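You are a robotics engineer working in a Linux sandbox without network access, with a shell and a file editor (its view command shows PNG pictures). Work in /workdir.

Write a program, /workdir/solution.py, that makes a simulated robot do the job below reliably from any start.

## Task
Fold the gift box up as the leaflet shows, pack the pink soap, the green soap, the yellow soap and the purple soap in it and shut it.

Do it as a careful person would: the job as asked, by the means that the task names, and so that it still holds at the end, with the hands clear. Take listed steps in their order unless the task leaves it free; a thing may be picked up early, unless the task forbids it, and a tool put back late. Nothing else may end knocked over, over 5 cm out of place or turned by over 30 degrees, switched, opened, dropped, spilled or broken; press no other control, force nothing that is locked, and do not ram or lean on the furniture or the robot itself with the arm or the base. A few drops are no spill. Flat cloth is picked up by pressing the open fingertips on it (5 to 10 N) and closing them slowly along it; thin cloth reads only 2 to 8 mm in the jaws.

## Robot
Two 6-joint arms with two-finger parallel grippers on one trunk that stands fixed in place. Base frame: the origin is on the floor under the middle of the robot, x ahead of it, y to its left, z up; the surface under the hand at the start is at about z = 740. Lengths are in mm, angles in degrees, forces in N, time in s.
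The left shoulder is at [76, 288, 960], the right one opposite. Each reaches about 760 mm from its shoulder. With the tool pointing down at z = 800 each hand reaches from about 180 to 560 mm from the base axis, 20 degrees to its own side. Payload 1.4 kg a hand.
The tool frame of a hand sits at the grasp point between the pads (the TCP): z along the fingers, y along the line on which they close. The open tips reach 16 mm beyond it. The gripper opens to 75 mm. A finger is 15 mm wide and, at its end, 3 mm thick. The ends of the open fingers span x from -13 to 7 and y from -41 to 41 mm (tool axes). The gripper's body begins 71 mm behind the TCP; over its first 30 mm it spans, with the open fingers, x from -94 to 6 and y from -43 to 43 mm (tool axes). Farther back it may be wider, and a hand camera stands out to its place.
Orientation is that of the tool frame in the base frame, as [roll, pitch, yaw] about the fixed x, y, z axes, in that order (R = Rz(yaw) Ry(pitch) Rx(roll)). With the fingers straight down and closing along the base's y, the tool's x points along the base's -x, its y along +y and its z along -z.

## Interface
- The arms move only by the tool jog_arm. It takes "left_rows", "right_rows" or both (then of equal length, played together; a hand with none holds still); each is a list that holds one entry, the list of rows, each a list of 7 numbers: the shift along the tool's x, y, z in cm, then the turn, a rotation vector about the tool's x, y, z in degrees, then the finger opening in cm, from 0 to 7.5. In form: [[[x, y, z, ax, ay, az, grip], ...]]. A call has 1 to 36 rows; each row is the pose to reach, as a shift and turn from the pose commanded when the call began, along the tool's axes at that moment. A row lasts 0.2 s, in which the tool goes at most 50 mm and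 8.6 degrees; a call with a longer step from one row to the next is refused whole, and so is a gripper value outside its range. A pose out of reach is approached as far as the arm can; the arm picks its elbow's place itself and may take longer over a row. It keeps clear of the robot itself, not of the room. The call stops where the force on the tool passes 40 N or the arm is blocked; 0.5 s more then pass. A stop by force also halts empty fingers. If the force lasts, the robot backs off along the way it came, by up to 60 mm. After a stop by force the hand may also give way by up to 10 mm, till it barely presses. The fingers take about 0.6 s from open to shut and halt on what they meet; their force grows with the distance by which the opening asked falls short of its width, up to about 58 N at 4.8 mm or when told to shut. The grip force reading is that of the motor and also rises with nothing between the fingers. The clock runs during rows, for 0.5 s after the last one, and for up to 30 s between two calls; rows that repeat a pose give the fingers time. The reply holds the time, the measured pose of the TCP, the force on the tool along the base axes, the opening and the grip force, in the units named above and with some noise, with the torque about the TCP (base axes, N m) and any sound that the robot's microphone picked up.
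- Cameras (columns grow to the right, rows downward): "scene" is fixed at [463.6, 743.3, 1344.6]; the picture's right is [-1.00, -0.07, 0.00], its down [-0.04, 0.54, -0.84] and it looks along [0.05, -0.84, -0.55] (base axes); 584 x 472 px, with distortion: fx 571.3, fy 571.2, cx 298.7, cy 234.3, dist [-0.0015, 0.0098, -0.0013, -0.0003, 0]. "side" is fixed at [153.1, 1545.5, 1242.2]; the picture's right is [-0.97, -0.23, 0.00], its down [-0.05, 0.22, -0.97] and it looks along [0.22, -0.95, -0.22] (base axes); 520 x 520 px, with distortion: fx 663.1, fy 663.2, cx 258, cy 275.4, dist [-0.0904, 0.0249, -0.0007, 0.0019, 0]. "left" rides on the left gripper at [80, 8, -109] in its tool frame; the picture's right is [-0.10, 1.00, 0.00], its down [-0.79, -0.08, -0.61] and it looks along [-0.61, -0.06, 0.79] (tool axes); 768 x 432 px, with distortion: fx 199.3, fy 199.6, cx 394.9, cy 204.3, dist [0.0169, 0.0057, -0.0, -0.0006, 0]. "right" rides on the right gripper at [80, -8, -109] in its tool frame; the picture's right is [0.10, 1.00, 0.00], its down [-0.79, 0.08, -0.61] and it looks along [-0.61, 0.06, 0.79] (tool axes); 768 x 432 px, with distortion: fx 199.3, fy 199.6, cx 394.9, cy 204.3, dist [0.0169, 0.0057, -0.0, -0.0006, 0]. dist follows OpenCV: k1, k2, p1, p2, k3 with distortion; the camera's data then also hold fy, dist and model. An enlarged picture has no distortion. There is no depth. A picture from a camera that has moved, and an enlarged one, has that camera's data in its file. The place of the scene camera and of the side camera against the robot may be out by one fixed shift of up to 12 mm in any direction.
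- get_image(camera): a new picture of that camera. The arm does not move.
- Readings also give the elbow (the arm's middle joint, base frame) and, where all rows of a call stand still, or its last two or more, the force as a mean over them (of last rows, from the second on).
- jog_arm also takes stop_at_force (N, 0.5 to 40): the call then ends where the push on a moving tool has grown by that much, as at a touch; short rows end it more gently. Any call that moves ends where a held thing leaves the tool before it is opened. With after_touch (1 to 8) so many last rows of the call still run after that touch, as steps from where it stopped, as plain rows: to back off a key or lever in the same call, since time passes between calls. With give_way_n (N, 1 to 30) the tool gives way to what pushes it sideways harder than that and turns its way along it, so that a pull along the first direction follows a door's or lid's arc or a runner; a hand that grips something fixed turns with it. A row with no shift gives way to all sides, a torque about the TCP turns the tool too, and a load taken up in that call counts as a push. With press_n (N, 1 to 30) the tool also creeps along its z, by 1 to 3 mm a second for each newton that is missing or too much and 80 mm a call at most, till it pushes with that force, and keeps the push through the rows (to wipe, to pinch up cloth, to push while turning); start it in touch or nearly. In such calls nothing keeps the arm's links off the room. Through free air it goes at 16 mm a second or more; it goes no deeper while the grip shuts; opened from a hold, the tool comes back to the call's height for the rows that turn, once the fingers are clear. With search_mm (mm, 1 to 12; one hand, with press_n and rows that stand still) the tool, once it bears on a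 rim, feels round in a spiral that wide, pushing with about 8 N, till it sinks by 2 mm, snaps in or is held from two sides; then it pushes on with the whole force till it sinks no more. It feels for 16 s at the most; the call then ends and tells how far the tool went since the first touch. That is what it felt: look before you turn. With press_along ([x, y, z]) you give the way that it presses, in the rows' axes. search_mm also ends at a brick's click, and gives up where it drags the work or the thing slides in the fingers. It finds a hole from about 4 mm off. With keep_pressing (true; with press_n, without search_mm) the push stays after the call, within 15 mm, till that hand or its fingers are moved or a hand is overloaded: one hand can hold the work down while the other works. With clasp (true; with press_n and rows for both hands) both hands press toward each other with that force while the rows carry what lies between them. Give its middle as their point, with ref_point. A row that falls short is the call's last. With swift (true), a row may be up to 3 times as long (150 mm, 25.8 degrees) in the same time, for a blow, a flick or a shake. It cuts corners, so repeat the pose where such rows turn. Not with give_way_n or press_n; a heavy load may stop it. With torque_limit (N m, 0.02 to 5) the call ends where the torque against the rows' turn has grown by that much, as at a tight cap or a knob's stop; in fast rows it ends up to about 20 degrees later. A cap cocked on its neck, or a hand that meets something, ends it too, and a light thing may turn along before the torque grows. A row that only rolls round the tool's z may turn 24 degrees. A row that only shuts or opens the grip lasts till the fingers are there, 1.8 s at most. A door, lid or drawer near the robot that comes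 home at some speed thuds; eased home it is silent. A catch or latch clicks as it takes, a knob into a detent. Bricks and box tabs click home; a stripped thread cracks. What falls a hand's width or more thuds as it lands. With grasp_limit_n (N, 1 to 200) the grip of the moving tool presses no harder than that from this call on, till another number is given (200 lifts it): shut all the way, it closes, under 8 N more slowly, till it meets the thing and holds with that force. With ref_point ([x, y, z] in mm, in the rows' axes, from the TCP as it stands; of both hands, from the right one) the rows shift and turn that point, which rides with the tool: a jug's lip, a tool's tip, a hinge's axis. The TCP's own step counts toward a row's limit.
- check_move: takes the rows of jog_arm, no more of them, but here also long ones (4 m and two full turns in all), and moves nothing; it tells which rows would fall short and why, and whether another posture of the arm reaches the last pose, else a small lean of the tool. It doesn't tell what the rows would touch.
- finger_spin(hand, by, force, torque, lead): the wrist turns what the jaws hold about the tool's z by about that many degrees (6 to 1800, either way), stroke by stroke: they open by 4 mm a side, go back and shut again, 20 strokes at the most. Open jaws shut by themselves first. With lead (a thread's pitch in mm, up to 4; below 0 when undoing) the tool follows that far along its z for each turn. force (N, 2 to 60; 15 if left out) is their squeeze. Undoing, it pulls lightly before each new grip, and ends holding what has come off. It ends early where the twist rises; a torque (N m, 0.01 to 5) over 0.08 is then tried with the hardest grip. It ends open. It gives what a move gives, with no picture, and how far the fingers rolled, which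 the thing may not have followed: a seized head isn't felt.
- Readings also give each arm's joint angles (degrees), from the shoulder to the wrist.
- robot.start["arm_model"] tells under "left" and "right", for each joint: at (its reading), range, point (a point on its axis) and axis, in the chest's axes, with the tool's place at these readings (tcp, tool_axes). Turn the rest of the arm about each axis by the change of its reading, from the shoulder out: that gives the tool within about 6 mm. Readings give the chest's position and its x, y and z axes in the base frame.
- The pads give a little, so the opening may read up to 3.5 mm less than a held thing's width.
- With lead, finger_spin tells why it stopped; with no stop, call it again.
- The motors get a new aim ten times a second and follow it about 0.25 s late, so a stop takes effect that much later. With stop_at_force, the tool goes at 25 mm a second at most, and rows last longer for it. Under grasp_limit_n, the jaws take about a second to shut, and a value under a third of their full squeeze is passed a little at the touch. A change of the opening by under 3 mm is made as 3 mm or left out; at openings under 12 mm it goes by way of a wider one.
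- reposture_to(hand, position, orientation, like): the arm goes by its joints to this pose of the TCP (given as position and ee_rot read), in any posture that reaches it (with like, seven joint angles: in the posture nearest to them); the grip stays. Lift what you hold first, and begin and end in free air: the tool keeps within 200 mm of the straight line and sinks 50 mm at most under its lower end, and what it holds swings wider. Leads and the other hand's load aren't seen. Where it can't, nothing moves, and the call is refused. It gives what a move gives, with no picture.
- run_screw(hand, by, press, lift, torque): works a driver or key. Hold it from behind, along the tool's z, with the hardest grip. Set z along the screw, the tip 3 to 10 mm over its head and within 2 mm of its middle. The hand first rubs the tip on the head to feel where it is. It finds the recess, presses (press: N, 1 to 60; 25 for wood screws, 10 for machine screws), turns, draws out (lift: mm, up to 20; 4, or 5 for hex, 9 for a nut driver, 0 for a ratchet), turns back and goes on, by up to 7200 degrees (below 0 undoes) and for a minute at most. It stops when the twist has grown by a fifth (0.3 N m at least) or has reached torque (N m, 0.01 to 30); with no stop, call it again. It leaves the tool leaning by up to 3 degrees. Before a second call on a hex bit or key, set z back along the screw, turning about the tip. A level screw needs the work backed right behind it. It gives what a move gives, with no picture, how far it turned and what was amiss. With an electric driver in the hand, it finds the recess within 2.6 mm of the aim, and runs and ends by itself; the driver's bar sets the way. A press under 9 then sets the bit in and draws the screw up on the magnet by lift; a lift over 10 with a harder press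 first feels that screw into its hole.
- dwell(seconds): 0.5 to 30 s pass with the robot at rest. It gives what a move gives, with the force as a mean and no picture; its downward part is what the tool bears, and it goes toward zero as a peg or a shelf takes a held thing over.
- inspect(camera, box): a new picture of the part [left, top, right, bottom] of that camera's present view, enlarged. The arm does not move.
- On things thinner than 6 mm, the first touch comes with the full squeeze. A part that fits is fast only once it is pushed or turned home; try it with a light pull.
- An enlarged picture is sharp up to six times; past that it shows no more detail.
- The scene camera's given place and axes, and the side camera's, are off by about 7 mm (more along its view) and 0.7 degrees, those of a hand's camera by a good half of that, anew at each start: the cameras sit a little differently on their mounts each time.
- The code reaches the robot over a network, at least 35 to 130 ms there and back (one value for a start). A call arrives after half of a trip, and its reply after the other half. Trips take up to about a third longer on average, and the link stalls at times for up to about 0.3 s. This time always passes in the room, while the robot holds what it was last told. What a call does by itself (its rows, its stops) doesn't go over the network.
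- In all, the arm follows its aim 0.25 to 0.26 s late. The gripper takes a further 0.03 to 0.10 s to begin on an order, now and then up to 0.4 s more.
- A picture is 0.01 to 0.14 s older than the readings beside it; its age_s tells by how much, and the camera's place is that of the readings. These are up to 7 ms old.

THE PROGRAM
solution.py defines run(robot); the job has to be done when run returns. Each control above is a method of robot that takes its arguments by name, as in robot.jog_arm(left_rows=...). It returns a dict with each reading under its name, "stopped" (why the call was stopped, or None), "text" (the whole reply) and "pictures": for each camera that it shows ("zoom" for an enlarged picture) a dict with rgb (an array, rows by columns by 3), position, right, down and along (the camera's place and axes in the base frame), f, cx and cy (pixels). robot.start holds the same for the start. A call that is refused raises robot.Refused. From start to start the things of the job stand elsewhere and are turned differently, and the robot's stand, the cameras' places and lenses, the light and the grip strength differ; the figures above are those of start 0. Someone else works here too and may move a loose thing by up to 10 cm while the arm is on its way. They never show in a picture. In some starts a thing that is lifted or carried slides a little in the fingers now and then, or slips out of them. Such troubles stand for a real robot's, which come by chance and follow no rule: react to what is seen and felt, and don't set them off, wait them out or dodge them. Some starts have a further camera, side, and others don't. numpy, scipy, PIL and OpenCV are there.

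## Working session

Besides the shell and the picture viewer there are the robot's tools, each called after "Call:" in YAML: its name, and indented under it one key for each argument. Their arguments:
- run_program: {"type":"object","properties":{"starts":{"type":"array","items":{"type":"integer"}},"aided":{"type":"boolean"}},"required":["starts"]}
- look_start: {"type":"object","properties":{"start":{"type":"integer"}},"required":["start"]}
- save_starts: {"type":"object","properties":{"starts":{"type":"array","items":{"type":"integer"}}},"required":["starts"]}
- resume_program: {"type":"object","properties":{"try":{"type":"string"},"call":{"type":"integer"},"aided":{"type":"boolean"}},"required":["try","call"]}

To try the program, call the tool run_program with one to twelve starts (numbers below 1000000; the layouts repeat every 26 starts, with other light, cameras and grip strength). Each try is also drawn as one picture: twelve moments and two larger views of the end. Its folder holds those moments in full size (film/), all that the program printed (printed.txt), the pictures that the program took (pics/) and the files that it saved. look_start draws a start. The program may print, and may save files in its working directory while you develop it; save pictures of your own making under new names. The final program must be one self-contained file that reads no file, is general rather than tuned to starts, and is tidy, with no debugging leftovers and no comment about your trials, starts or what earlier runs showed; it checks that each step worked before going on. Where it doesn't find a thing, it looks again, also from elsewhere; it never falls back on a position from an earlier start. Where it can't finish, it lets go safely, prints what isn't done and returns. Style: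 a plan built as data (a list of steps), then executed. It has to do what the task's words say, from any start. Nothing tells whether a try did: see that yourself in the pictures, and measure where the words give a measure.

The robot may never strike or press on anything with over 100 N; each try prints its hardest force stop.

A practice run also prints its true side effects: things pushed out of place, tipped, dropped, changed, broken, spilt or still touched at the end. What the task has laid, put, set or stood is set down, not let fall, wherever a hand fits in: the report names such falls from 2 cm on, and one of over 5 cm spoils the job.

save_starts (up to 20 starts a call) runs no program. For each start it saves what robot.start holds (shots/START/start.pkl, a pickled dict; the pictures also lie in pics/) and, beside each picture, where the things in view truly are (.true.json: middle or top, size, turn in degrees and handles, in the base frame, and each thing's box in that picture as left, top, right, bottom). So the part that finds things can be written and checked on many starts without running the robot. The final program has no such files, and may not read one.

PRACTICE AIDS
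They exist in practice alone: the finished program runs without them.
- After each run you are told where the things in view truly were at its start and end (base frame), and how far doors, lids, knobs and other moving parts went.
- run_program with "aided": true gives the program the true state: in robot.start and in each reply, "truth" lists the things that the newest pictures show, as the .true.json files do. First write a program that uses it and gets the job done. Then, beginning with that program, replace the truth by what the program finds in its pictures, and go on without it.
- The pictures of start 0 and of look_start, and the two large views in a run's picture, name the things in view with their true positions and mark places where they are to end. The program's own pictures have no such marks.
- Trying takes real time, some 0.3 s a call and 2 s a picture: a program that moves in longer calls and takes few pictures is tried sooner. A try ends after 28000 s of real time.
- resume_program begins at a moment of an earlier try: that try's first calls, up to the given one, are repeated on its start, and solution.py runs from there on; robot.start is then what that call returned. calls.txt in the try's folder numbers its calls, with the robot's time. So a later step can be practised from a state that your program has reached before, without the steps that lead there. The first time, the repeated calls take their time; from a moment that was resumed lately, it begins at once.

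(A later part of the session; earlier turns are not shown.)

```bash
cd /workdir; cat src/b_arms.py; cat tmp/h.py; cat tmp/rolls.py; cat mockall
```

```text
# ---------------------------------------------------------------- arms

LIMITS = np.array([[-148, 173], [-88, 118], [22, 175], [-88, 88], [2, 178], [-118, 118]])
UPPER_ARM, FOREARM, WRIST_LINK, ELBOW_BEND = 264.0, 252.3, 74.2, 13.76
WRIST = vec(-44.2, 0, -166.1)  # the wrist's middle in the tool frame
SERVO_GIVE = np.degrees(1 / vec(78, 78, 78, 10.5, 10.5, 10.5))  # degrees per N m, as read
HIDDEN_GIVE = vec(0.05, 0.05, 0.05, 0.7, 0.6, 0.5)  # degrees per N m that no reading shows
FRICTION = vec(0.12, 0.35, 0.3, 0.22, 0.22, 0.2)  # how far friction leaves a joint short
MAX_LEAD, MAX_TWIST = 105.0, 23.0  # a command farther from the hand reads as a blocked arm
TRUNK = 162.0  # the hands stay ahead of this x
PADDING = 12.0  # the arms' links keep this much farther from each other
COMFORT = 12.0  # spare degrees, or spare pairs of mm, beyond which no pose is preferred

# An arm's errors, their usual values and their spread: joint offsets, sag under its own
# weight (degrees per N m), and shift and turn of its camera and of its foot.
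USUAL_ERRORS = np.array([[0] * 6, [0, 0.05, -0.03, 0.6, 0.7, 0], [0] * 6, [0, 0, 0, 0, -0.7, 0]])
ERROR_SPREAD = np.array([[1, 1, 1, 2.5, 2.5, 2.5], [0.01, 0.03, 0.05, 0.25, 0.25, 0.1],
                         [4, 4, 4, 0.25, 0.25, 0.25], [6, 3, 2, 0.3, 0.5, 0.01]])

# Corners of a hand's body and camera in the tool frame.
HULL = np.array([(x, side * width, z) for side in (-1, 1) for x, width, z in (
    (102, 25, -90), (102, 25, -130), (-102, 75, -55), (8, 75, -50), (-44, 40, -200))], float)


def hand_balls(gap):
    """Balls (x, y, z, radius) that cover a hand, in the tool frame."""
    fingers = [(x, y + gap / 2, z, r) for x, y, z, r in (
        (0, 1, 8, 8), (-11, 3, -12, 17), (-24, 7, -38, 27), (-68, 8, -66, 24), (-14, 8, -66, 22))]
    paired = fingers + [(-72, 30, -84, 22), (-14, 30, -84, 22)]
    single = [(-44, 0, -80, 26), (-44, 0, -120, 40), (-44, 0, -166, 44),
              (30, 0, -115, 20), (80, 0, -109, 30)]
    return np.array([(x, side * y, z, r) for x, y, z, r in paired for side in (-1, 1)] + single)


def placed_balls(aim):
    balls = hand_balls(aim.gap)
    return np.c_[balls[:, :3] @ aim.axes.T + aim.tcp, balls[:, 3]]


def apart(first, second):
    """The distance between two sets of balls."""
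    centres = norm(first[:, None, :3] - second[None, :, :3])
    return (centres - first[:, None, 3] - second[None, :, 3]).min()


class Arm:
    """One arm's kinematics, its calibration and what it was last told."""

    def __init__(self, name, start):
        self.name = name
        self.side = 1 if name == 'right' else -1
        self.base = vec(60, -300 * self.side, 960)
        self.offset, self.sag, self.mount, self.foot = USUAL_ERRORS
        self.heading = np.zeros(6)
        self.read(start)
        eye, axes = camera_pose(start['pictures'][name])
        tcp, tool = self.reading
        self.camera = tool.T @ (eye - tcp), tool.T @ axes
        self.aim = Aim(tcp, tool, self.gap, ZERO)
        self.resume()

    def read(self, reply):
        tool = Rotation.from_euler('xyz', reply[self.name + '_ee_rot'], degrees=True)
        self.reading = vec(*reply[self.name + '_position']), tool.as_matrix()
        self.joints = self.inverse(*self.reading)
        self.gap = min(75.0, max(0.0, reply[self.name + '_finger_gap']))
        self.push = -vec(*reply[self.name + '_ft_force'])

    def resume(self):
        """Go on from where the hand is, after the robot has dropped its command."""
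        self.command = self.reading
        self.aim = self.aim.unloaded()
        self.aim = self.actual().but(gap=self.gap)

    def forward(self, joints):
        """Joint points, joint axes, TCP and tool axes for one or many sets of joint angles."""
        q = np.radians(joints)[..., None]
        yaw = self.side * q[..., 0, :]
        out, across = np.cos(yaw) * X + np.sin(yaw) * Y, np.cos(yaw) * Y - np.sin(yaw) * X

        def along(pitch):
            return np.sin(pitch) * out + np.cos(pitch) * UP

        pitch = q[..., 1, :] + q[..., 2, :] + q[..., 3, :]
        shoulder = self.base + 20 * out
        elbow = shoulder + UPPER_ARM * along(q[..., 1, :])
        fore = elbow + FOREARM * along(q[..., 1, :] + q[..., 2, :] - np.radians(ELBOW_BEND))
        wrist = fore + WRIST_LINK * along(pitch)
        unrolled = along(pitch + np.pi / 2)
        z = along(pitch) * np.sin(q[..., 4, :]) + self.side * across * np.cos(q[..., 4, :])
        roll = self.side * q[..., 5, :]
        x = unrolled * np.cos(roll) + np.cross(z, unrolled) * np.sin(roll)
        tool = np.stack([x, np.cross(z, x), z], -1)
        points = np.stack([shoulder - 20 * out, shoulder, elbow, fore, wrist, wrist], -2)
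        axes = np.stack([self.side * UP + 0 * out, across, across, across,
                         self.side * unrolled, self.side * z], -2)
        return points, axes, wrist - tool @ WRIST, tool

    def inverse(self, tcp, tool):
        """Elbow-up joint angles; out of reach, the elbow's angle falls below its limit."""
        wrist = tcp + tool @ WRIST - self.base
        yaw = np.arctan2(wrist[..., 1], wrist[..., 0])
        c, s = np.cos(yaw), np.sin(yaw)
        z = tool[..., 2]
        pitch = np.arctan2(z[..., 0] * c + z[..., 1] * s, z[..., 2]) % (2 * np.pi)
        sideways = np.arcsin(np.clip(z[..., 1] * c - z[..., 0] * s, -1, 1))
        out = norm(wrist[..., :2]) - 20 - WRIST_LINK * np.sin(pitch)
        up = wrist[..., 2] - WRIST_LINK * np.cos(pitch)
        fold = (out ** 2 + up ** 2 - UPPER_ARM ** 2 - FOREARM ** 2) / (2 * UPPER_ARM * FOREARM)
        bend = np.arccos(np.clip(fold, -1, 1))
        shoulder = np.arctan2(out, up) - np.arctan2(FOREARM * np.sin(bend),
                                                    UPPER_ARM + FOREARM * np.cos(bend))
        elbow = bend + np.radians(ELBOW_BEND) - np.maximum(fold - 1, 0)
        unrolled = np.stack([np.cos(pitch) * c, np.cos(pitch) * s, -np.sin(pitch)], -1)
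        roll = np.arctan2((np.cross(unrolled, tool[..., 0]) * z).sum(-1),
                          (unrolled * tool[..., 0]).sum(-1))
        return np.degrees(np.stack([self.side * yaw, shoulder, elbow, pitch - shoulder - elbow,
                                    np.pi / 2 - self.side * sideways, self.side * roll], -1))

    def weight(self, joints):
        """The torque of the arm's own weight at each joint."""
        points, axes, tcp, tool = self.forward(joints)
        upper, fore, wrist = np.moveaxis((points[..., 1:4, :] + points[..., 2:5, :]) / 2, -2, 0)
        torque = 0
        for last, middle, newtons in ((1, upper, 11.8), (2, fore, 9.3), (3, wrist, 4.4),
                                      (5, tcp + tool @ vec(-44, 0, -110), 8.8)):
            moment = np.cross(middle[..., None, :] - points, -UP * newtons / 1000)
            torque = torque + (moment * axes).sum(-1) * (np.arange(6) <= last)
        return torque

    def load(self, joints, aim):
        """The joint torques with which the hand exerts an aim's force and torque."""
        points, axes, _, _ = self.forward(joints)
        moment = np.cross(aim.point[..., None, :] - points, aim.force[..., None, :]) / 1000
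        return ((moment + aim.torque[..., None, :]) * axes).sum(-1)

    def true_pose(self, joints, load=0):
        """Where the tool truly is when the joints read so."""
        tcp, tool = self.forward(joints + self.offset + self.sag * self.weight(joints)
                                 - HIDDEN_GIVE * load)[2:]
        tilt = rot(self.foot[3:])
        return self.base + self.foot[:3] + tilt @ (tcp - self.base), tilt @ tool

    def joints_behind(self, picture):
        """What the joints read when the hand's camera took a picture."""
        eye, axes = camera_pose(picture)
        tool = axes @ self.camera[1].T
        return self.inverse(eye - tool @ self.camera[0], tool)

    def true_camera(self, joints):
        tcp, tool = self.true_pose(joints, self.load(joints, self.aim))
        eye, axes = self.camera
        return tcp + tool @ (eye + self.mount[:3]), tool @ rot(self.mount[3:]) @ axes

    def actual(self, at=None):
        """The present aim, moved to where the hand has truly got to."""
        tcp, tool = self.true_pose(self.joints, self.load(self.joints, self.aim))
        at = self.aim.at if at is None else at
        return self.aim.but(point=tcp + tool @ at, axes=tool, at=at)

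    def spare(self, aim):
        """How well one or many aims suit the arm: the least of its margins, at most COMFORT."""
        joints = self.inverse(aim.tcp - self.foot[:3], aim.axes)
        states = [joints]
        if aim.force.any():
            states.append(joints + self.load(joints, aim) * (SERVO_GIVE + HIDDEN_GIVE))
        states = np.array(states) - self.offset
        tcp, tool = self.forward(states)[2:]
        rearmost = tcp[..., 0] + (tool[..., 0, :] @ HULL.T).min(-1)
        margins = [np.minimum(states - LIMITS[:, 0], LIMITS[:, 1] - states).min(-1),
                   (rearmost - TRUNK) / 2, (MAX_LEAD + 8 - norm(tcp - tcp[0])) / 2]
        return np.minimum(np.min(margins, axis=(0, 1)), COMFORT)

    def balls(self, aim, padding=0):
        """Balls that cover the whole arm at an aim; those of its links may be padded."""
        points, axes, _, _ = self.forward(self.inverse(aim.tcp, aim.axes))
        links = [(*(points[link] + (points[link + 1] - points[link]) * k / count), 48 + padding)
                 for link, count in ((1, 6), (2, 6), (3, 2)) for k in range(count)]
        housings = [(*points[2], 48 + 2.5 * padding), (*(points[4] - 60 * self.side * axes[4]), 44)]
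        return np.vstack([links, housings, placed_balls(aim)])

    def joints_at(self, aim):
        """What the joints read at an aim, and the torques they bear there."""
        tilt = rot(self.foot[3:]).T
        aim = aim.placed(self.base - tilt @ (self.base + self.foot[:3]), tilt)
        joints = self.inverse(aim.tcp, aim.axes)
        load = self.load(joints, aim)
        return joints - self.offset - self.sag * self.weight(joints) + HIDDEN_GIVE * load, load

    def aim_at(self, joints, gap=75.0):
        return Aim(*self.forward(joints)[2:], gap, ZERO)

    def lifted(self, aim, height):
        """An aim raised to a height over the table, or as far as the arm gets."""
        for rise in np.arange(TABLE + height - aim.point[2], 0, -10):
            if self.spare(aim.shifted(UP * rise)) > 2:
                return aim.shifted(UP * rise)
        return aim

    def arc(self, goal, height):
        """A way to a goal: up to a height over the table, across by the joints and down."""
        ends = [self.lifted(aim, height) for aim in (self.aim.unloaded(), goal)]
        first, last = (self.inverse(aim.tcp, aim.axes) for aim in ends)
        across = []
        for joints in np.linspace(first, last, 3 + int(abs(last - first).max() / 12))[1:-1]:
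            while self.forward(joints)[2][2] < TABLE + height + TIP[2]:
                joints[1] -= 1
            aim = self.aim_at(joints, goal.gap)
            rearmost = aim.tcp[0] + (HULL @ aim.axes[0]).min()
            across.append(aim.shifted(X * max(0, TRUNK + 20 - rearmost)))
        return [ends[0], *across, ends[1], goal]

    def within_limits(self, joints, at):
        """Joint angles within their limits that keep a point of the tool in place, if not its axes."""
        def pose(angles):
            tcp, tool = self.forward(angles)[2:]
            return np.r_[tcp + tool @ at, 45 * tool.ravel()]

        low, high = (LIMITS + [-1, 1]).T
        clipped, wanted = np.clip(joints, low, high), pose(joints)
        if (clipped == joints).all():
            return joints
        return least_squares(lambda angles: pose(angles) - wanted, clipped, bounds=(low, high),
                             method='dogbox', xtol=1e-4).x

    def commands(self, way, step, turn):
        """Poses to command, one a row, that take the hand through the aims of a way."""
        poses = []
        before, _ = self.joints_at(self.aim.unloaded())
        for goal in way:
            start = self.aim
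            count = max(1, norm(goal.point - start.tcp - start.axes @ goal.at) / step,
                        norm(rotation_vector(start.axes.T @ goal.axes)) / turn,
                        norm(goal.force - start.force) / 7,
                        abs(goal.gap - start.gap) / step / 1.2 if goal.gap else 0)
            for part in np.linspace(0, 1, int(np.ceil(count)) + 1)[1:]:
                aim = start.toward(goal, part)
                free, _ = self.joints_at(aim.unloaded())
                beyond = np.maximum(LIMITS[:, 0] - free, free - LIMITS[:, 1]).max()
                if beyond > (14 if aim.force.any() else 30):
                    raise Setback(f'a pose is out of reach of the {self.name} arm')
                self.heading = np.where(abs(free - before) > 0.03, np.sign(free - before),
                                        self.heading)
                before = free
                lead = self.load(free + self.offset, aim) * (SERVO_GIVE + HIDDEN_GIVE)
                (here, there), (tool, turned) = self.forward(np.stack([free, free + lead]))[2:]
                lead /= max(1, norm(there - here) / MAX_LEAD,
                            norm(rotation_vector(tool.T @ turned)) / MAX_TWIST)
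                told = self.within_limits(free + lead + FRICTION * self.heading, aim.at)
                poses.append((*self.forward(told)[2:], aim.gap))
            self.aim = goal
        return self.within_row_limits(poses)

    def within_row_limits(self, poses):
        rows = []
        tcp, tool = self.command
        for next_tcp, next_tool, gap in poses:
            turn = rotation_vector(tool.T @ next_tool)
            count = int(max(norm(next_tcp - tcp) / 47, norm(turn) / 8.2)) + 1
            rows += [(tcp + (next_tcp - tcp) * k / count, tool @ rot(turn * k / count), gap)
                     for k in range(1, count + 1)]
            tcp, tool = next_tcp, next_tool
        return rows


class Body:
    """The robot's two arms, moved by aims in the base frame."""

    def __init__(self, robot):
        self.robot = robot
        self.arms = [Arm(name, robot.start) for name in ('left', 'right')]
        self.clicks = 0

    def other(self, arm):
        return self.arms[arm is self.arms[0]]

    def take_in(self, reply):
        for arm in self.arms:
            arm.read(reply)
        heard = reply['text'].partition('heard:')[2].partition('\n')[0]
        self.clicks += heard.count('click')
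        dev.reply(self, reply)  #D

    def wait(self, seconds):
        self.take_in(self.robot.dwell(seconds=seconds))

    def move(self, ways, step=12, turn=5, **options):
        """Take the hands through their ways together, by so many mm and degrees a row."""
        aims = {arm: arm.aim for arm in ways}
        try:
            rows = {arm: arm.commands(way, step, turn) for arm, way in ways.items()}
        except Setback:
            for arm in ways:
                arm.aim = aims[arm]
            raise
        length = max(map(len, rows.values()))
        for first in range(0, length, 36):
            self.play({arm: (poses + poses[-1:] * (length - len(poses)))[first:first + 36]
                       for arm, poses in rows.items()}, options)

    def play(self, poses, options):
        """Have the robot go through some rows of poses."""
        def row(arm, point, axes, gap):
            tcp, tool = arm.command
            return [*(tool.T @ (point - tcp) / 10).tolist(), *rotation_vector(tool.T @ axes).tolist(),
                    float(np.clip(gap, 0, 75)) / 10]

        rows = {arm.name + '_rows': [[row(arm, *pose) for pose in poses[arm]]] for arm in poses}
        try:
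            reply = self.robot.jog_arm(**rows, **options)
        except self.robot.Refused as refusal:
            for arm in poses:
                arm.aim = arm.actual().unloaded().but(gap=arm.gap)
            raise Setback(f'a move was refused ({refusal})') from refusal
        for arm in poses:
            arm.command = poses[arm][-1][:2]
        self.take_in(reply)
        if reply['stopped'] or 'out of reach' in reply['text']:
            for arm in poses:
                arm.resume()
            trouble = Slip if 'held thing left' in reply['text'] else Setback
            raise trouble(f"the arm stopped ({reply['stopped'] or 'out of reach'})")

    def settle(self, arm):
        """In free air, make up for what friction has left over."""
        for _ in range(3):
            if norm(arm.actual().point - arm.aim.point) < 1.8:
                break
            arm.command = arm.forward(arm.joints + FRICTION * arm.heading)[2:]
            short = arm.joints_at(arm.aim)[0] - arm.joints
            arm.heading = np.where(abs(short) > 0.15, np.sign(short), arm.heading)
            self.move({arm: [arm.aim] * 2})
        dev.log('    settled', arm.name, _, arm.actual().point - arm.aim.point)  #D

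    def let_go(self, arm, gap):
        """Ease off where the hand has got to, open it so wide and draw it back."""
        for opening in (arm.aim.gap, gap):
            arm.aim = arm.aim.but(point=arm.actual(TIP).point, at=TIP, axes=arm.actual().axes)
            options = {'grasp_limit_n': 200} if opening == gap else {}
            self.move({arm: [arm.aim.unloaded().but(gap=opening)]}, **options)
        self.move({arm: [arm.aim.drawn_back(50)]}, step=25)
"""h.py run start t0 t1 hand names"""
exec(open('/workdir/tmp/pre2.py').read())
SH={'front wall':'front','wall top':'top','inner wall':'inner','back wall':'back','right side':'s+','left side':'s-','right front ear':'fe+','left front ear':'fe-','right back ear':'be+','left back ear':'be-','right wing':'w+','left wing':'w-','lid':'lid','flap':'flap'}
d=glob.glob(f'/workdir/runs/{sys.argv[1]}_start{sys.argv[2]}')[0];t0,t1=map(float,sys.argv[3:5]);P=None
cal=[l for l in open(d+'/log.txt') if ' err [' in l and float(l.split()[0])<t0+1];off=np.array(cal[-1].split('err [')[1].split(']')[0].split(),float) if cal else ZERO
for h in hist(d):
    r=h['r']
    if not r.get('truth'): continue
    b=truebox(r['truth']);P=b.pose if b.pose is not None else P
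    if t0<=r['clock']<=t1:
        o,B=placement(P+off);s='%.1f'%r['clock'];f=lambda v:'[%.0f %.0f %.0f]'%tuple(B.T@v)
        for c in sys.argv[5]:
            a=h['arms'][c=='r'];n=('left','right')[c=='r'];x=a['actual'];tip=x['point']+x['axes']@(TIP-x['at'])
            s+=f" {c} tip{f(tip-o)} z{f(x['axes'][:,2]*57)} lag{f(a['aim']['point']-x['point'])} F{f(-np.array(r[n+'_ft_force']))} g{r[n+'_finger_gap']:.0f}"
        tl=[t['tilt'] for t in r['truth'] if t['name']=='gift box']
        print(s,'|',' '.join('%s=%.0f'%(SH[n],a) for n,a in b.angles.items() if SH[n] in sys.argv[6:]),P,tl[0] if tl and tl[0] else '','CLICK' if 'click' in r['text'] else '')
import sys,re,glob
for d in sorted(sum([glob.glob(f'/workdir/runs/{r}_*') for r in sys.argv[1:]],[])):
    try: L=open(d+'/log.txt').read().split('\n')
    except: continue
    for i,l in enumerate(L):
        if '== roll the' in l:
            out=d.split('/')[-1].replace('_start','_');n=0
            for m in L[i+1:]:
                if '==' in m: break
                if ' way ' in m and 'side' not in m: out+=' '+re.sub(r'.*way (\w)\w+ (\[.*?\]).*',r'\1\2',m)
                g=re.search(r'(curled|shut|rocked \d+|opened|out) ([\d.]+) ([\d.]+) ([\d.]+) tab (\S+) (\S+) \w lag \[(.*?)\] F \[(.*?)\] g (\S+) tip \[(.*?)\] z \[(.*?)\]',m)
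                if g:
                    k=g.group(1)
                    if k=='shut': n+=1
                    if n>2: continue
                    if k=='curled': out+=' cur%.0f/%.0f'%(float(g.group(3)),float(g.group(4)))
                    elif k=='shut': out+=' | S%.0f z%s y%s'%(float(g.group(3)),g.group(10).split()[2],g.group(10).split()[1])
                    elif k.startswith('rock'): out+=' R%.0f(%s,g%s)'%(float(g.group(3)),g.group(11).split()[1],g.group(9))
                    else: out+=' %s%.0f(%s,%s)'%(k[:2],float(g.group(3)),g.group(5),g.group(6))
                if 'click' in m and n<=2: out+='*'
            print(out)
#!/bin/bash
cd /workdir; export OMP_NUM_THREADS=1 OPENBLAS_NUM_THREADS=1
L=${@:-$(seq 0 25)}; echo $L | tr ' ' '\n' | xargs -P2 -n1 python3 dev/mock.py > tmp/mock.txt 2>&1
grep -v "^[0-9]* (.*Sh[rl][rl] |" tmp/mock.txt | cut -c1-260; grep "Sh[rl][rl] |" tmp/mock.txt | sort -n | awk '{n=gsub(/>/,">"); printf "%s:%d ", $1, n}'
```

```bash
cd /workdir; cat src/a_geometry.py; cat dev/tail.py 2>/dev/null | head -220; cat build.py; cat tmp/ed.py
```

```text
"""Fold a roll-end gift box, pack four soaps in it and shut it.

The flat blank serves as a target to calibrate both arms and the cameras. From then on a
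hinged model of the box is fitted to the pictures before and after every move. PLAN, near
the end of this file, lists the steps. Each step says when it counts as done and in which
ways the hands could do it; the box is slid to a better place when none is in reach.

The joints are soft, so every pose that is asked for also names the force that the hand
is to exert there, and the command is placed that much beyond it.

Lengths are in mm, angles in degrees, forces in N and torques in N m. The box frame has
its origin under the middle of the base, x to the right side and y toward the lid.
"""
import itertools
from collections import Counter
from contextlib import suppress
from dataclasses import dataclass, field, replace

import cv2
import numpy as np
from scipy import ndimage, signal, sparse
from scipy.optimize import least_squares
from scipy.sparse.csgraph import dijkstra
from scipy.spatial.transform import Rotation


class Setback(Exception):
    """A move did not go as planned; the step may be tried again."""


class Slip(Setback):
    """What was between the fingers has left them."""


class Stuck(Exception):
    """The job cannot be carried on."""


# ---------------------------------------------------------------- geometry

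TABLE = 740.0
X, Y, UP = np.eye(3)
ZERO = np.zeros(3)
DOWN = np.diag([-1.0, 1.0, -1.0])  # tool axes with the fingers down, closing along y
TIP = np.array([0.0, 0.0, 16.0])  # the end of the fingers in the tool frame


def vec(*values):
    return np.array(values, float)


def norm(v):
    return np.linalg.norm(v, axis=-1)


def cos_sin(angle):
    return np.cos(np.radians(angle)), np.sin(np.radians(angle))


def rot(vector):
    """Rotation matrix of a rotation vector."""
    return cv2.Rodrigues(np.radians(np.asarray(vector, float)))[0]


def rotation_vector(matrix):
    return Rotation.from_matrix(matrix).as_rotvec(degrees=True)


def wrapped(angle):
    return (angle + 180) % 360 - 180


def tool_axes(fingers, closing):
    """Tool axes from the direction of the fingers and the line on which they close."""
    z = fingers / norm(fingers)
    y = closing - z * (closing @ z)
    y = y / norm(y)
    return np.stack([np.cross(y, z), y, z], axis=1)


def leaning(toward, lean, closing, tilt=0):
    """Axes of a hand that closes along one azimuth, with its top leaning toward another.

    tilt then swings it about its closing line.
    """
    c, s = cos_sin(toward)
    return rot(vec(-s, c, 0) * lean) @ rot(UP * (closing - 90)) @ DOWN @ rot(Y * tilt)


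def placement(pose):
    """Origin and axes of one or many poses (x, y, yaw) on the table."""
    pose = np.asarray(pose, float)
    c, s = cos_sin(pose[..., 2])
    zero = np.zeros_like(c)
    axes = np.stack([c, -s, zero, s, c, zero, zero, zero, zero + 1], -1)
    return pose * [1, 1, 0] + UP * TABLE, axes.reshape(c.shape + (3, 3))


@dataclass(frozen=True, eq=False)
class Aim:
    """A hand with its tool point `at` on `point`, exerting a force and a torque there."""
    point: np.ndarray
    axes: np.ndarray
    gap: float = 0.0
    at: np.ndarray = field(default_factory=TIP.copy)
    force: np.ndarray = field(default_factory=ZERO.copy)
    torque: np.ndarray = field(default_factory=ZERO.copy)

    @property
    def tcp(self):
        return self.point - self.axes @ self.at

    def but(self, **changes):
        return replace(self, **changes)

    def shifted(self, shift):
        return self.but(point=self.point + shift)

    def drawn_back(self, distance):
        return self.shifted(-distance * self.axes[:, 2])

    def unloaded(self):
        return self.but(force=ZERO, torque=ZERO)

    def placed(self, origin, axes):
        """The same aim seen from outside the frame that it was given in."""
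        return Aim(origin + axes @ self.point, axes @ self.axes, self.gap, self.at,
                   axes @ self.force, axes @ self.torque)

    def flipped(self, flip=True):
        """The same fingertips with the hand turned half round."""
        signs = vec(-1, -1, 1) if flip else 1
        return self.but(axes=self.axes * signs, at=self.at * signs)

    def toward(self, other, part):
        def mix(name):
            return getattr(self, name) * (1 - part) + getattr(other, name) * part

        axes = self.axes @ rot(rotation_vector(self.axes.T @ other.axes) * part)
        gap = mix('gap') if other.gap else 0.0
        return Aim(mix('point'), axes, gap, mix('at'), mix('force'), mix('torque'))


def freeze(x):
    if type(x).__name__ in('Arm','Aim','Box','Table','Workplace','Soap'): return ('OBJ',type(x).__name__,{k:freeze(v) for k,v in x.__dict__.items() if k not in('robot','room','tries','setbacks')})
    if type(x) in(list,): return [freeze(v) for v in x]
    if type(x) is dict: return {k:freeze(v) for k,v in x.items()}
    return x
def thaw(x):
    if type(x) is tuple and len(x)==3 and isinstance(x[0],str) and x[0]=='OBJ':
        o=object.__new__(globals()[x[1]]);o.__dict__.update({k:thaw(v) for k,v in x[2].items()})
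        if x[1]=='Table': o.room=room_round(o.height)
        if x[1]=='Workplace': o.tries,o.setbacks=Counter(),Counter();o.__dict__.setdefault('laid',set())
        return o
    if type(x) is list: return [thaw(v) for v in x]
    if type(x) is dict: return {k:thaw(v) for k,v in x.items()}
    return x
def marker(work,name):
    dev.log('MARK',name,dev.angles(work.box.angles))
    open(f'mark_{name}.pkl','wb').write(zlib.compress(pickle.dumps(dict(clock=dev.clock,work=freeze(work),stage=name,P=dev.P,A=dev.A))))
if RES:
    _run=run;_mark=marker;FULL=PLAN
    def marker(work,name):
        if name>RES['stage']: g=work.__dict__.pop('get_ready',None);_mark(work,name)
    def run(robot):
        global RES,PLAN
        RES=min((pickle.loads(zlib.decompress(base64.b85decode(r))) for r in RES),key=lambda r:norm(r['work'][2]['arms'][0][2]['reading'][0]-robot.start['left_position'])+norm(r['work'][2]['arms'][1][2]['reading'][0]-robot.start['right_position'])+abs(r['clock']-robot.start['clock']))
        PLAN=[[]]*RES['stage']+PLAN[RES['stage']:];dev.P,dev.A=RES['P'],RES['A']
        def init(self,robot): self.__dict__.update(thaw(RES['work']).__dict__);self.robot=robot;self.get_ready=lambda:None
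        Workplace.__init__=init;_run(robot)
#!/usr/bin/env python3
"""build.py final | build.py [-x dev/exp.py] [run mark]"""
import sys,glob,re,pickle,zlib,base64
a=sys.argv[1:];src=''.join(open(f).read() for f in sorted(glob.glob('/workdir/src/*.py')))
if a==['final']:
    out=''.join(l for l in src.splitlines(True) if not l.rstrip().endswith('#D'))
else:
    exp=''
    if a[:1]==['-x']: exp=open(a[1]).read();a=a[2:]
    res='RES=None\n'
    if a:
        raws=[]
        for run,mark in zip(a[::2],a[1::2]):
            d=(glob.glob('/workdir/runs/'+run) or glob.glob('/workdir/runs/'+run+'*'))[0];raw=open(f'{d}/mark_{mark}.pkl','rb').read();clock=pickle.loads(zlib.decompress(raw))['clock']
            raws.append(base64.b85encode(raw));print(d,[l.strip() for l in open(d+'/calls.txt') if abs(float(l.split()[1])-clock)<.25])
        res='RES=%r\n'%raws
    out=open('/workdir/dev/head.py').read()+res+src+open('/workdir/dev/tail.py').read()+exp
open('/workdir/solution.py','w').write(out)
def _p(p): return '/workdir/'+(p if '.' in p else 'src/'+p+'.py')
def sub(p,*pairs):
    p=_p(p);s=open(p).read()
    for a,b in zip(pairs[::2],pairs[1::2]):
        assert s.count(a)>=1,(p,a);s=s.replace(a,b)
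    open(p,'w').write(s)
def between(p,a,b,new):
    p=_p(p);s=open(p).read();i=s.index(a);j=s.index(b,i+1) if b else len(s);open(p,'w').write(s[:i]+new+s[j:])
```

```bash
cd /workdir; for d in runs/073_* runs/069_* runs/068_* runs/067_*; do echo "# $d"; awk '/== shut the lid/{f=1} f' $d/log.txt | grep -E "way|swung|push|out |home" | head -11 | cut -c1-200 | sed 's/cost.*//' ; done | head -90
```

```text
# runs/073_start105
1248   way right [90, 0] 
1248   way left [90, 0] 
1274     swung l lag [-0 -2 2] F [1 1 -8] g 62.0 tip [0 31 67] z [0 -26 -51] be-=90 back=89 lid=64 flap=52 be+=92  box 10 -2 1
1278     push r lag [2 0 2] F [2 1 -2] g 0.0 tip [-2 -59 89] z [0 41 -40] be-=90 back=90 lid=63 flap=61 be+=92 w+=93  box 10 -2 1
1279     push r lag [2 1 4] F [9 5 -2] g 0.0 tip [-2 -54 79] z [-0 40 -41] be-=90 back=90 lid=64 flap=84 be+=92  box 10 -2 1
1280     push r lag [2 -4 2] F [-1 4 -1] g 0.0 tip [-2 -42 73] z [-0 41 -40] be-=90 back=90 lid=63 flap=116 be+=92  box 10 -2 1
1281     push r lag [2 -6 3] F [-7 2 1] g 0.0 tip [-2 -43 63] z [-0 41 -40] be-=90 back=90 lid=69 flap=120 be+=92  box 10 -2 1
1282     push r lag [3 -8 5] F [-9 3 2] g 0.0 tip [-3 -42 51] z [-0 41 -40] be-=90 back=90 lid=76 flap=124 be+=92  box 10 -2 1
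1285     out l lag [1 -4 1] F [1 -2 -12] g 61.7 tip [-0 28 59] z [0 -12 -56] be-=89 w-=88 back=87 lid=81 flap=94 be+=92 w+=93  box 10 -2 1
1290     home l lag [-0 -4 -1] F [1 -1 -12] g 61.7 tip [0 27 51] z [0 1 -57] be-=89 w-=88 back=88 lid=94 flap=86 be+=89 w+=92  box 10 -2 1
# runs/073_start106
1249   way right [90, -10] 
1249   way left [90, 0] 
1273     swung l lag [1 -3 5] F [2 -4 -7] g 61.7 tip [-1 31 65] z [1 -26 -51] back=89 be-=90 lid=65 flap=53 be+=90  box 1 -5 0
1277     push r lag [-4 -1 -6] F [-1 0 -1] g 0.0 tip [4 -58 97] z [10 40 -40] back=90 be-=90 w-=92 lid=73 flap=52 be+=90  box 1 -5 0
1278     push r lag [2 -8 -1] F [-1 1 -2] g 0.0 tip [-2 -46 85] z [9 40 -40] back=90 be-=90 lid=74 flap=52 be+=90  box 1 -5 0
1279     push r lag [6 -21 -6] F [9 -1 -1] g 0.0 tip [-6 -25 81] z [8 41 -39] back=90 be-=90 w-=92 lid=77 flap=52 be+=90  box 0 -8 -1
1280     push r lag [6 -24 -10] F [-1 -1 -1] g 0.0 tip [-6 -26 76] z [8 42 -38] back=90 be-=90 w-=92 lid=82 flap=52 be+=90  box 2 -15 -1
1281     push r lag [6 -26 -13] F [-4 0 0] g 0.0 tip [-6 -25 69] z [8 43 -37] back=90 be-=90 w-=92 lid=83 flap=50 be+=90  box 4 -28 -2
1283     out l lag [1 7 12] F [0 -0 -6] g 61.7 tip [-1 18 48] z [0 -14 -56] back=87 be-=89 w-=92 lid=87 flap=37 be+=89  box 4 -28 -2
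1289     home l lag [2 7 -1] F [1 -2 -10] g 61.5 tip [-2 17 53] z [-0 -2 -57] back=89 be-=90 w-=92 lid=87 flap=28 be+=90  box 4 -28 -2
# runs/073_start109
1078   way right [90, 0] 
1078   way left [90, 0] 
1101     swung l lag [-2 -4 2] F [-2 2 -9] g 61.4 tip [2 33 68] z [0 -26 -51] be-=90 back=89 lid=64 flap=53 be+=90  box 3 5 1
1105     push r lag [-0 -1 -2] F [-2 0 0] g 0.0 tip [0 -58 92] z [0 41 -41] be-=90 back=90 w-=91 lid=63 flap=56 be+=90 w+=92  box 3 5 1
1106     push r lag [1 -1 -1] F [11 1 -2] g 0.0 tip [-1 -52 84] z [-0 41 -40] be-=90 back=90 lid=63 flap=79 be+=90  box 3 5 1
1107     push r lag [-1 -3 -2] F [-2 4 -1] g 0.0 tip [1 -43 77] z [-0 41 -40] be-=90 back=90 lid=63 flap=110 be+=90  box 3 5 1
1108     push r lag [0 -5 1] F [10 2 0] g 0.0 tip [-0 -43 64] z [-0 41 -40] be-=90 back=90 lid=69 flap=118 be+=90  box 3 5 1
1109     push r lag [-0 -7 3] F [-6 4 0] g 0.0 tip [0 -43 53] z [-0 41 -40] be-=90 back=90 lid=76 flap=122 be+=90  box 3 5 1
1111     out l lag [-1 -4 1] F [-0 -3 -13] g 61.7 tip [1 29 59] z [-1 -12 -56] be-=90 back=89 w-=91 lid=79 flap=97 be+=90 w+=92  box 2 5 1
1117     home l lag [-1 -6 -1] F [1 -1 -12] g 61.7 tip [1 29 50] z [0 2 -57] be-=89 back=88 w-=91 lid=95 flap=85 be+=89 w+=92  box 2 5 1
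# runs/073_start110
1178   way right [90, 0] 
1178   way left [90, 0] 
1203     swung l lag [-2 -2 2] F [-2 1 -8] g 61.7 tip [2 30 67] z [1 -26 -51] be-=91 back=88 flap=52 lid=65 be+=89  box -2 -3 -0
1207     push r lag [1 0 -2] F [-3 1 -2] g 0.0 tip [-1 -59 93] z [0 41 -40] be-=91 back=89 flap=54 lid=64 w+=91 w-=90 be+=90  box -2 -3 -0
1208     push r lag [2 1 1] F [-6 3 -0] g 0.0 tip [-2 -54 82] z [-0 41 -40] be-=91 back=90 flap=79 lid=65 be+=90  box -2 -3 -0
1209     push r lag [3 -3 0] F [-6 5 1] g 0.0 tip [-3 -42 75] z [-0 41 -41] be-=91 back=90 flap=118 lid=63 be+=90  box -2 -3 -0
1210     push r lag [3 -5 1] F [-0 3 0] g 0.0 tip [-3 -43 64] z [-0 40 -41] be-=91 back=90 flap=122 lid=69 be+=90  box -2 -3 -0
1212     push r lag [4 -8 5] F [-8 3 3] g 0.0 tip [-4 -43 51] z [-0 41 -40] be-=91 back=90 flap=126 lid=76 be+=90  box -2 -3 -0
1214     out l lag [-1 -2 1] F [1 -2 -10] g 61.7 tip [1 26 59] z [-0 -12 -56] be-=91 back=89 flap=97 lid=79 w+=91 w-=90 be+=90  box -2 -3 -0
1220     home l lag [-2 -3 -0] F [-0 -1 -9] g 61.7 tip [2 27 50] z [0 1 -57] be-=89 back=88 flap=86 lid=94 w+=91 w-=90 be+=89  box -2 -3 -0
# runs/073_start111
# runs/073_start127
1207   way right [90, -20] 
1207   way left [90, -10] 
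1233     swung l lag [0 -3 1] F [0 -2 -8] g 61.8 tip [-0 31 68] z [10 -26 -50] flap=52 lid=65 back=88 be+=90 be-=92  box 6 1 -0
1237     push r lag [0 1 -1] F [-3 3 -0] g 0.0 tip [-0 -61 93] z [19 38 -38] flap=60 lid=64 w-=91 back=90 be+=90 be-=92  box 6 1 -0
1238     push r lag [-0 0 -2] F [4 1 -2] g 0.0 tip [0 -55 86] z [20 38 -38] flap=80 lid=64 w-=91 back=89 be+=90 be-=92  box 6 1 -0
1239     push r lag [-1 -3 -4] F [-2 6 -1] g 0.0 tip [1 -45 79] z [20 38 -38] flap=113 lid=64 w-=91 back=90 be+=90 be-=92  box 6 1 -0
1240     push r lag [1 -6 -1] F [-1 4 -0] g 0.0 tip [-1 -44 67] z [19 39 -38] flap=121 lid=69 back=90 be+=90 be-=92  box 6 1 -0
1241     push r lag [2 -8 1] F [-0 4 1] g 0.0 tip [-2 -44 55] z [19 39 -38] flap=127 lid=76 back=91 be+=90 be-=92  box 5 1 -0
1243     out l lag [1 -3 0] F [-1 -2 -12] g 61.5 tip [-1 27 60] z [10 -13 -55] flap=96 lid=79 w+=91 w-=91 back=89 be+=90 be-=92  box 5 1 -0
1249     home l lag [1 -4 -2] F [1 -1 -12] g 61.5 tip [-1 28 52] z [10 1 -56] flap=86 lid=94 w-=91 back=88 be+=89 be-=89 s-=90  box 5 1 -0
# runs/069_start46
1253   way right [90, -10] 
1253   way left [90, 0] 
1275     swung l lag [-1 -4 2] F [-0 -1 -9] g 62.2 tip [1 32 67] z [0 -26 -51] back=88 flap=49 lid=66 
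1279     push r lag [-1 -1 -1] F [5 -1 -2] g 0.0 tip [1 -58 92] z [10 40 -40] back=90 w-=90 flap=57 lid=64 w+=90 
1280     push r lag [-1 1 -1] F [-3 4 -2] g 0.0 tip [1 -54 84] z [10 40 -40] back=90 flap=76 lid=65 
1281     push r lag [0 -4 -1] F [2 4 -2] g 0.0 tip [-0 -42 76] z [9 40 -40] back=90 flap=118 lid=64 
1282     push r lag [1 -6 1] F [-0 3 -0] g 0.0 tip [-1 -43 65] z [9 40 -40] back=90 flap=123 lid=69 
1283     push r lag [2 -9 2] F [2 3 -1] g 0.0 tip [-2 -43 54] z [9 40 -40] back=90 flap=128 lid=76 
1286     out l lag [-0 -2 1] F [-0 -2 -12] g 62.0 tip [0 27 59] z [-0 -12 -56] back=90 w-=90 flap=98 lid=78 w+=90 
1291     home l lag [-0 -5 -1] F [-0 -1 -12] g 62.0 tip [0 29 51] z [0 1 -57] back=88 w-=90 flap=85 lid=94 w+=90 
# runs/069_start47
1311   way right [90, -10] 
1311   way left [90, 0] 
1338     swung l lag [-2 -2 3] F [-3 2 -10] g 62.4 tip [2 31 67] z [1 -27 -51] back=90 lid=62 flap=56 
1342     push r lag [0 1 0] F [7 -1 -0] g 0.0 tip [-0 -60 91] z [10 40 -40] back=90 lid=62 flap=60 w+=93 
1343     push r lag [0 -1 -1] F [-5 4 -2] g 0.0 tip [-0 -53 85] z [10 40 -40] back=90 lid=62 flap=83 w+=93 
1345     push r lag [1 -3 -2] F [-10 7 1] g 0.0 tip [-1 -43 77] z [10 40 -40] back=90 lid=63 flap=114 
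1346     push r lag [1 -6 1] F [2 3 -0] g 0.0 tip [-1 -43 65] z [10 40 -40] back=90 lid=69 flap=120 
1347     push r lag [2 -8 4] F [-10 6 2] g 0.0 tip [-2 -43 52] z [9 41 -39] back=90 lid=76 flap=124 
1349     out l lag [-1 -3 1] F [-0 -2 -12] g 62.0 tip [1 28 58] z [-0 -13 -56] back=89 w-=91 lid=78 flap=97 w+=93 
1355     home l lag [-1 -4 0] F [1 -1 -10] g 62.0 tip [1 28 50] z [0 1 -57] back=87 w-=90 lid=94 flap=86 w+=92 
# runs/069_start49
# runs/069_start51
1212   way right [90, -10] 
1212   way left [90, 0] 
1236     swung l lag [1 -4 5] F [3 -4 -7] g 61.9 tip [-1 32 64] z [0 -26 -51] back=88 flap=50 lid=66 
1240     push r lag [1 2 -2] F [0 1 -1] g 0.0 tip [-1 -61 93] z [10 40 -40] back=88 w-=89 flap=50 lid=65 w+=92 
1241     push r lag [1 1 1] F [5 2 -1] g 0.0 tip [-1 -55 83] z [10 40 -40] back=89 flap=77 lid=66 
1242     push r lag [2 -1 -2] F [-4 5 -2] g 0.0 tip [-2 -46 77] z [10 40 -40] back=90 flap=108 lid=65 
1243     push r lag [3 -2 -1] F [0 4 -1] g 0.0 tip [-3 -48 67] z [10 40 -40] back=90 flap=111 lid=70 
1244     push r lag [3 -3 1] F [-2 4 1] g 0.0 tip [-3 -48 55] z [10 40 -40] back=90 flap=115 lid=77 
1246     out l lag [2 -6 3] F [0 -4 -11] g 62.2 tip [-2 31 56] z [0 -12 -56] back=86 w-=89 flap=93 lid=83 w+=92 
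1252     home l lag [1 -6 2] F [1 -2 -11] g 62.2 tip [-2 30 48] z [0 1 -57] back=88 w-=89 flap=84 lid=96 w+=91 
```

```bash
cd /workdir; cat dev/head.py | cut -c1-260
```

```text
import pickle, time as _time, zlib, base64, builtins, numpy as np
SH={'front wall':'front','wall top':'top','inner wall':'inner','back wall':'back','right side':'s+','left side':'s-','right front ear':'fe+','left front ear':'fe-','right back ear':'be+','left back ear':'be-','right wing':'w+','left wing':'w-','lid':'lid','fla
class Dev:
    def __init__(s): s.f=open('log.txt','w');s.truth=[];s.n=0;s.clock=0;s.t0=_time.time();s.A={};s.P=None;s.tilt=0;s.fit=None;s.fresh=set();s.cheat=False
    def log(s,*a):
        with np.printoptions(suppress=True,precision=1,linewidth=250):
            s.f.write('%4.0f '%s.clock+' '.join('%.1f'%x if isinstance(x,float) else str(x) for x in a)+'\n');s.f.flush()
    def truth_pose(s): return np.zeros(3) if s.P is None else s.P
    def take(s,truth):
        TN={'lid flap':'flap','right lid wing':'right wing','left lid wing':'left wing'}
        for t in truth or []:
            if 'now' in t and t['name'].startswith('gift'): n=TN.get(t['name'][9:],t['name'][9:]);s.A[n]=t['now'];s.fresh.add(n)
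            if t['name']=='gift box': s.P=np.array([*t['centre'][:2],t['yaw']]);s.tilt=t['tilt'];s.fresh.add('P')
        if truth: s.truth=truth
    def reply(s,body,r):
        s.clock=r['clock'];s.fresh=set();s.take(r.get('truth'))
        for ln in r['text'].split('\n'):
            if not ln.startswith(('clock','left_','right_','stops so far','chest','left joints','right joints','truth')): s.log('    TEXT',ln)
        with open('hist.pkl','ab') as f: pickle.dump(dict(r={k:v for k,v in r.items() if k!='pictures'},arms=[dict(command=a.command,joints=a.joints,heading=a.heading,aim=dict(a.aim.__dict__),actual=dict(a.actual().__dict__)) for a in body.arms]),f)
    def view(s,job,view,arm,pic,balls):
        import cv2
        s.n+=1;view.number=s.n
        pickle.dump(dict(name=arm.name if arm else 'scene',pic={**pic,'rgb':cv2.imencode('.jpg',pic['rgb'],[cv2.IMWRITE_JPEG_QUALITY,98,cv2.IMWRITE_JPEG_SAMPLING_FACTOR,0x111111])[1]},eye=view.eye,axes=view.axes,balls=balls,slack=view.slack[[0,3]],clock=s.cloc
    def angles(s,A,only=None): return ' '.join('%s=%.0f'%(SH[n],a) for n,a in A.items() if n in SH and (n in only if only is not None else abs(a)>1.5))
    def looked(s,job,box,sure,views,loose):
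        err='';loose=[n for f in loose for n in f[0]]
        if s.P is not None:
            d=box.pose-s.P;d[2]=(d[2]+180)%360-180
            err='err %s '%d.round(1)+' '.join('%s:%.0f'%(SH[n],s.A[n]) for n in SH if n in s.fresh and abs(s.A[n]-box.angles[n])>3.5)
        s.log('  look' if sure else '  UNSURE',[getattr(v,'number',0) for v in views],s.fit,box.pose,s.angles(box.angles,loose),err)
        with open('looks.pkl','ab') as f: pickle.dump(dict(n=[getattr(v,'number',0) for v in views],before=(job.box.pose,job.box.angles),after=(box.pose,box.angles),loose=loose,sure=sure,P=s.P,A={n:a for n,a in s.A.items() if n in s.fresh},clock=s.clock),f)
    def note(s,tag,hand,only=()):
        a=hand.arm;o,B=hand.frame;x=a.actual();f=lambda v:'[%.0f %.0f %.0f]'%tuple(B.T@v)
        s.log('    '+tag,a.name[0],'lag',f(a.aim.point-x.point),'F',f(a.push),'g %.1f'%a.gap,'tip',f(x.tcp+x.axes@TIP-o),'z',f(x.axes[:,2]*57.3),s.angles({n:v for n,v in s.A.items() if n in s.fresh},only),'tilt %s'%s.tilt if s.tilt else '',s.shift(hand))
    def shift(s,hand):
        if s.P is None or 'P' not in s.fresh: return ''
        p=hand.work.box.pose;d=s.P-p;v=placement(p)[1].T@np.r_[d[:2],0];return 'box %.0f %.0f %.0f'%(v[0],v[1],(d[2]+180)%360-180)
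    def tab(s,tag,h):
        A=s.A
        if 'inner wall' in A:
            R,o=panel_frame(A,'inner wall');tag+=' %.1f %.1f %.1f tab %.1f %.1f'%(A['front wall'],A['wall top'],A['inner wall'],*(o+R@vec(0,-166.5,0))[1:])
        s.note(tag,h,ROLLED[3:])
    def peak(s,*a): pass
    def true_soaps(s): return np.array([t['centre']+[t['tilt']] for t in s.truth if t['name']=='soap']).reshape(-1,4)
    def spotted(s,job,found):
        if found: s.log('    spotted',*['%s %s'%(c[:2],job.packed[c].round() if c in job.packed else p[:2].round()) for c,p in found.items()])
    def soap(s,tag,job,arm,colour=None):
        x=arm.actual(TIP);T=s.true_soaps();o=''
        if len(T) and s.P is not None:
            T=T-np.r_[s.P[:2]-job.box.pose[:2],0,0];t=T[norm(T[:,:2]-x.point[:2]).argmin()];o='soap-tip %s z %.0f tilt %.0f'%((t[:2]-x.point[:2]).round(),t[2],t[3])
        s.log('    '+tag,'lag',arm.aim.point-x.point,'z %.1f'%x.point[2],'F',arm.push.round(),'g %.1f'%arm.gap,'tilt %.0f'%np.degrees(np.arccos(-x.axes[2,2])),o)
    def save(s,n,x): pickle.dump(x,open(n+'.pkl','wb'))
    def mark(s,job,name): marker(job,name)
    def step(s,job,step): import resource;s.log('==',step if type(step).__name__!='Slide' else 'slide to %s'%step.poses[-1].round(),job.box.pose,'real %.0f'%(_time.time()-s.t0),'MB',resource.getrusage(0).ru_maxrss//1024)
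ROLLED=('front wall','wall top','inner wall','left side','right side','left front ear','right front ear');LIDDED=('back wall','lid','flap','left wing','right wing','left side','right side','left back ear','right back ear')
dev=Dev()
```

```bash
cd /workdir; python3 tmp/rolls.py 066 067 068 069 070 072 073 | awk '{print $1,$2,$3,$4, gsub(/\*/,"*")}' | awk '{k=$3 $4; c[k]++; if($5>0) ok[k]++} END{for(k in c) print k, c[k], ok[k]+0}' | sort; cat dev/mock.py | cut -c1-240
```

```text
270,0] 2 2
270,10] 1 1
270,20] 9 7
270,30] 11 6
90,-10] 13 11
90,-20] 13 7
90,0] 2 2
90,20] 1 1
"""planning dry run with a kinematic robot: python3 dev/mock.py N..."""
exec(open('/workdir/tmp/pre2.py').read())
src=open('/workdir/src/z_plan.py').read();exec(src);ROLLED=LIDDED=()
class D(_D):
    def log(s,*a):
        if VERB and not str(a[0]).startswith('    '): print(*a)
CUR=[""];dev=D();VERB='-v' in sys.argv
def one(n):
    st=pickle.load(open(f'/workdir/shots/{n}/start.pkl','rb'))
    class Rob:
        Refused=KeyError
        start=st;rows=0
        def jog_arm(s,**k):
            r=dict(st,stopped=None,text='');s.rows+=max(len(v[0]) for n,v in k.items() if 'rows' in n)+3
            for a in w.arms:
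                p,R=a.forward(a.joints_at(a.aim)[0])[2:];r[a.name+'_position']=p;r[a.name+'_ee_rot']=Rotation.from_matrix(R).as_euler('xyz',degrees=True);r[a.name+'_finger_gap']=(a.aim.gap or (8 if is_rolled(w.box) or "Roll" in CUR[0] else 
            s.last=r;return r
        def dwell(s,seconds): return s.last
    w=Workplace(Rob());balls=np.vstack([a.balls(a.aim) for a in w.arms])
    V=[View(st['pictures'][c],*camera_pose(st['pictures'][c]),balls,sl) for c,sl in(('left',(10,3)),('right',(10,3)),('scene',(6,.6)))]
    b,_=refined(Box(vec(*TRUE[n]),FLAT),V,COARSE);w.box=b;w.table=Table(V,b);w.look=lambda *a,**k:True;w.settle=lambda a:None
    w.soaps={c:vec(*t['centre'][:2],SOAP_TOP) for c,t in zip(HUES,[t for t in json.load(open(f'/workdir/shots/{n}/pics/000_right.true.json'))['things'] if t['name']=='soap'])}
    def find(c):
        o,R=placement(w.box.pose);l=((w.soaps[c]-o)@R)[:2]
        if (abs(l)<[57,31]).all(): w.packed[c]=l
    w.find_soap=find;w.spot_soaps=lambda *a:w.soaps;w.holds_soap=lambda a:True
    out=[];t0=time.time()
    try:
        for stage,later in zip(PLAN,PLAN[1:]+[[]]):
            for _ in range(30):
                steps=[s for s in stage if not s.done(w)]
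                if not steps: break
                step,choice=next_move(w,steps,later);dev.log(step if type(step) is not Slide else 'slide',w.box.pose,'%.0f'%(time.time()-t0));CUR[0]=type(step).__name__;attempt(w,step,choice)
                if type(step) is Slide: out.append('>%d,%d,%d'%(*w.box.pose[:2],wrapped(w.box.pose[2])));continue
                if type(step) is Pinch:
                    a=w.box.angles[step.name];w.box=w.box.bent({step.name:a+23 if a<40 else step.rest+5})
                    if a<40 and not step.done(w): continue
                if type(step) is Roll: w.clicks=2;w.box=w.box.bent({'left back ear':78})
                if type(step) is Pack: out.append(step.colour[:2]+'%d,%d'%tuple(w.packed[step.colour]));continue
                out.append(type(step).__name__[:2]+''.join(a.name[0] for a,_ in choice))
            else: raise Stuck('loop')
    except (Setback,Stuck) as e:
        if VERB: import traceback;traceback.print_exc();tb=e.__traceback__;exec('while tb.tb_next: tb=tb.tb_next',globals(),d:={'tb':tb});L=d['tb'].tb_frame.f_locals;print({k:v for k,v in L.items() if k in('free','before','room','part')},[(
        out.append('FAIL %s: %s'%(steps[0],e))
    print(n,TRUE[n],' '.join(out),'| %.0fs cpu %.0fs robot'%(time.time()-t0,w.robot.rows*.2),flush=True)
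for n in sys.argv[1:]:
    if n.isdigit(): one(int(n))
```

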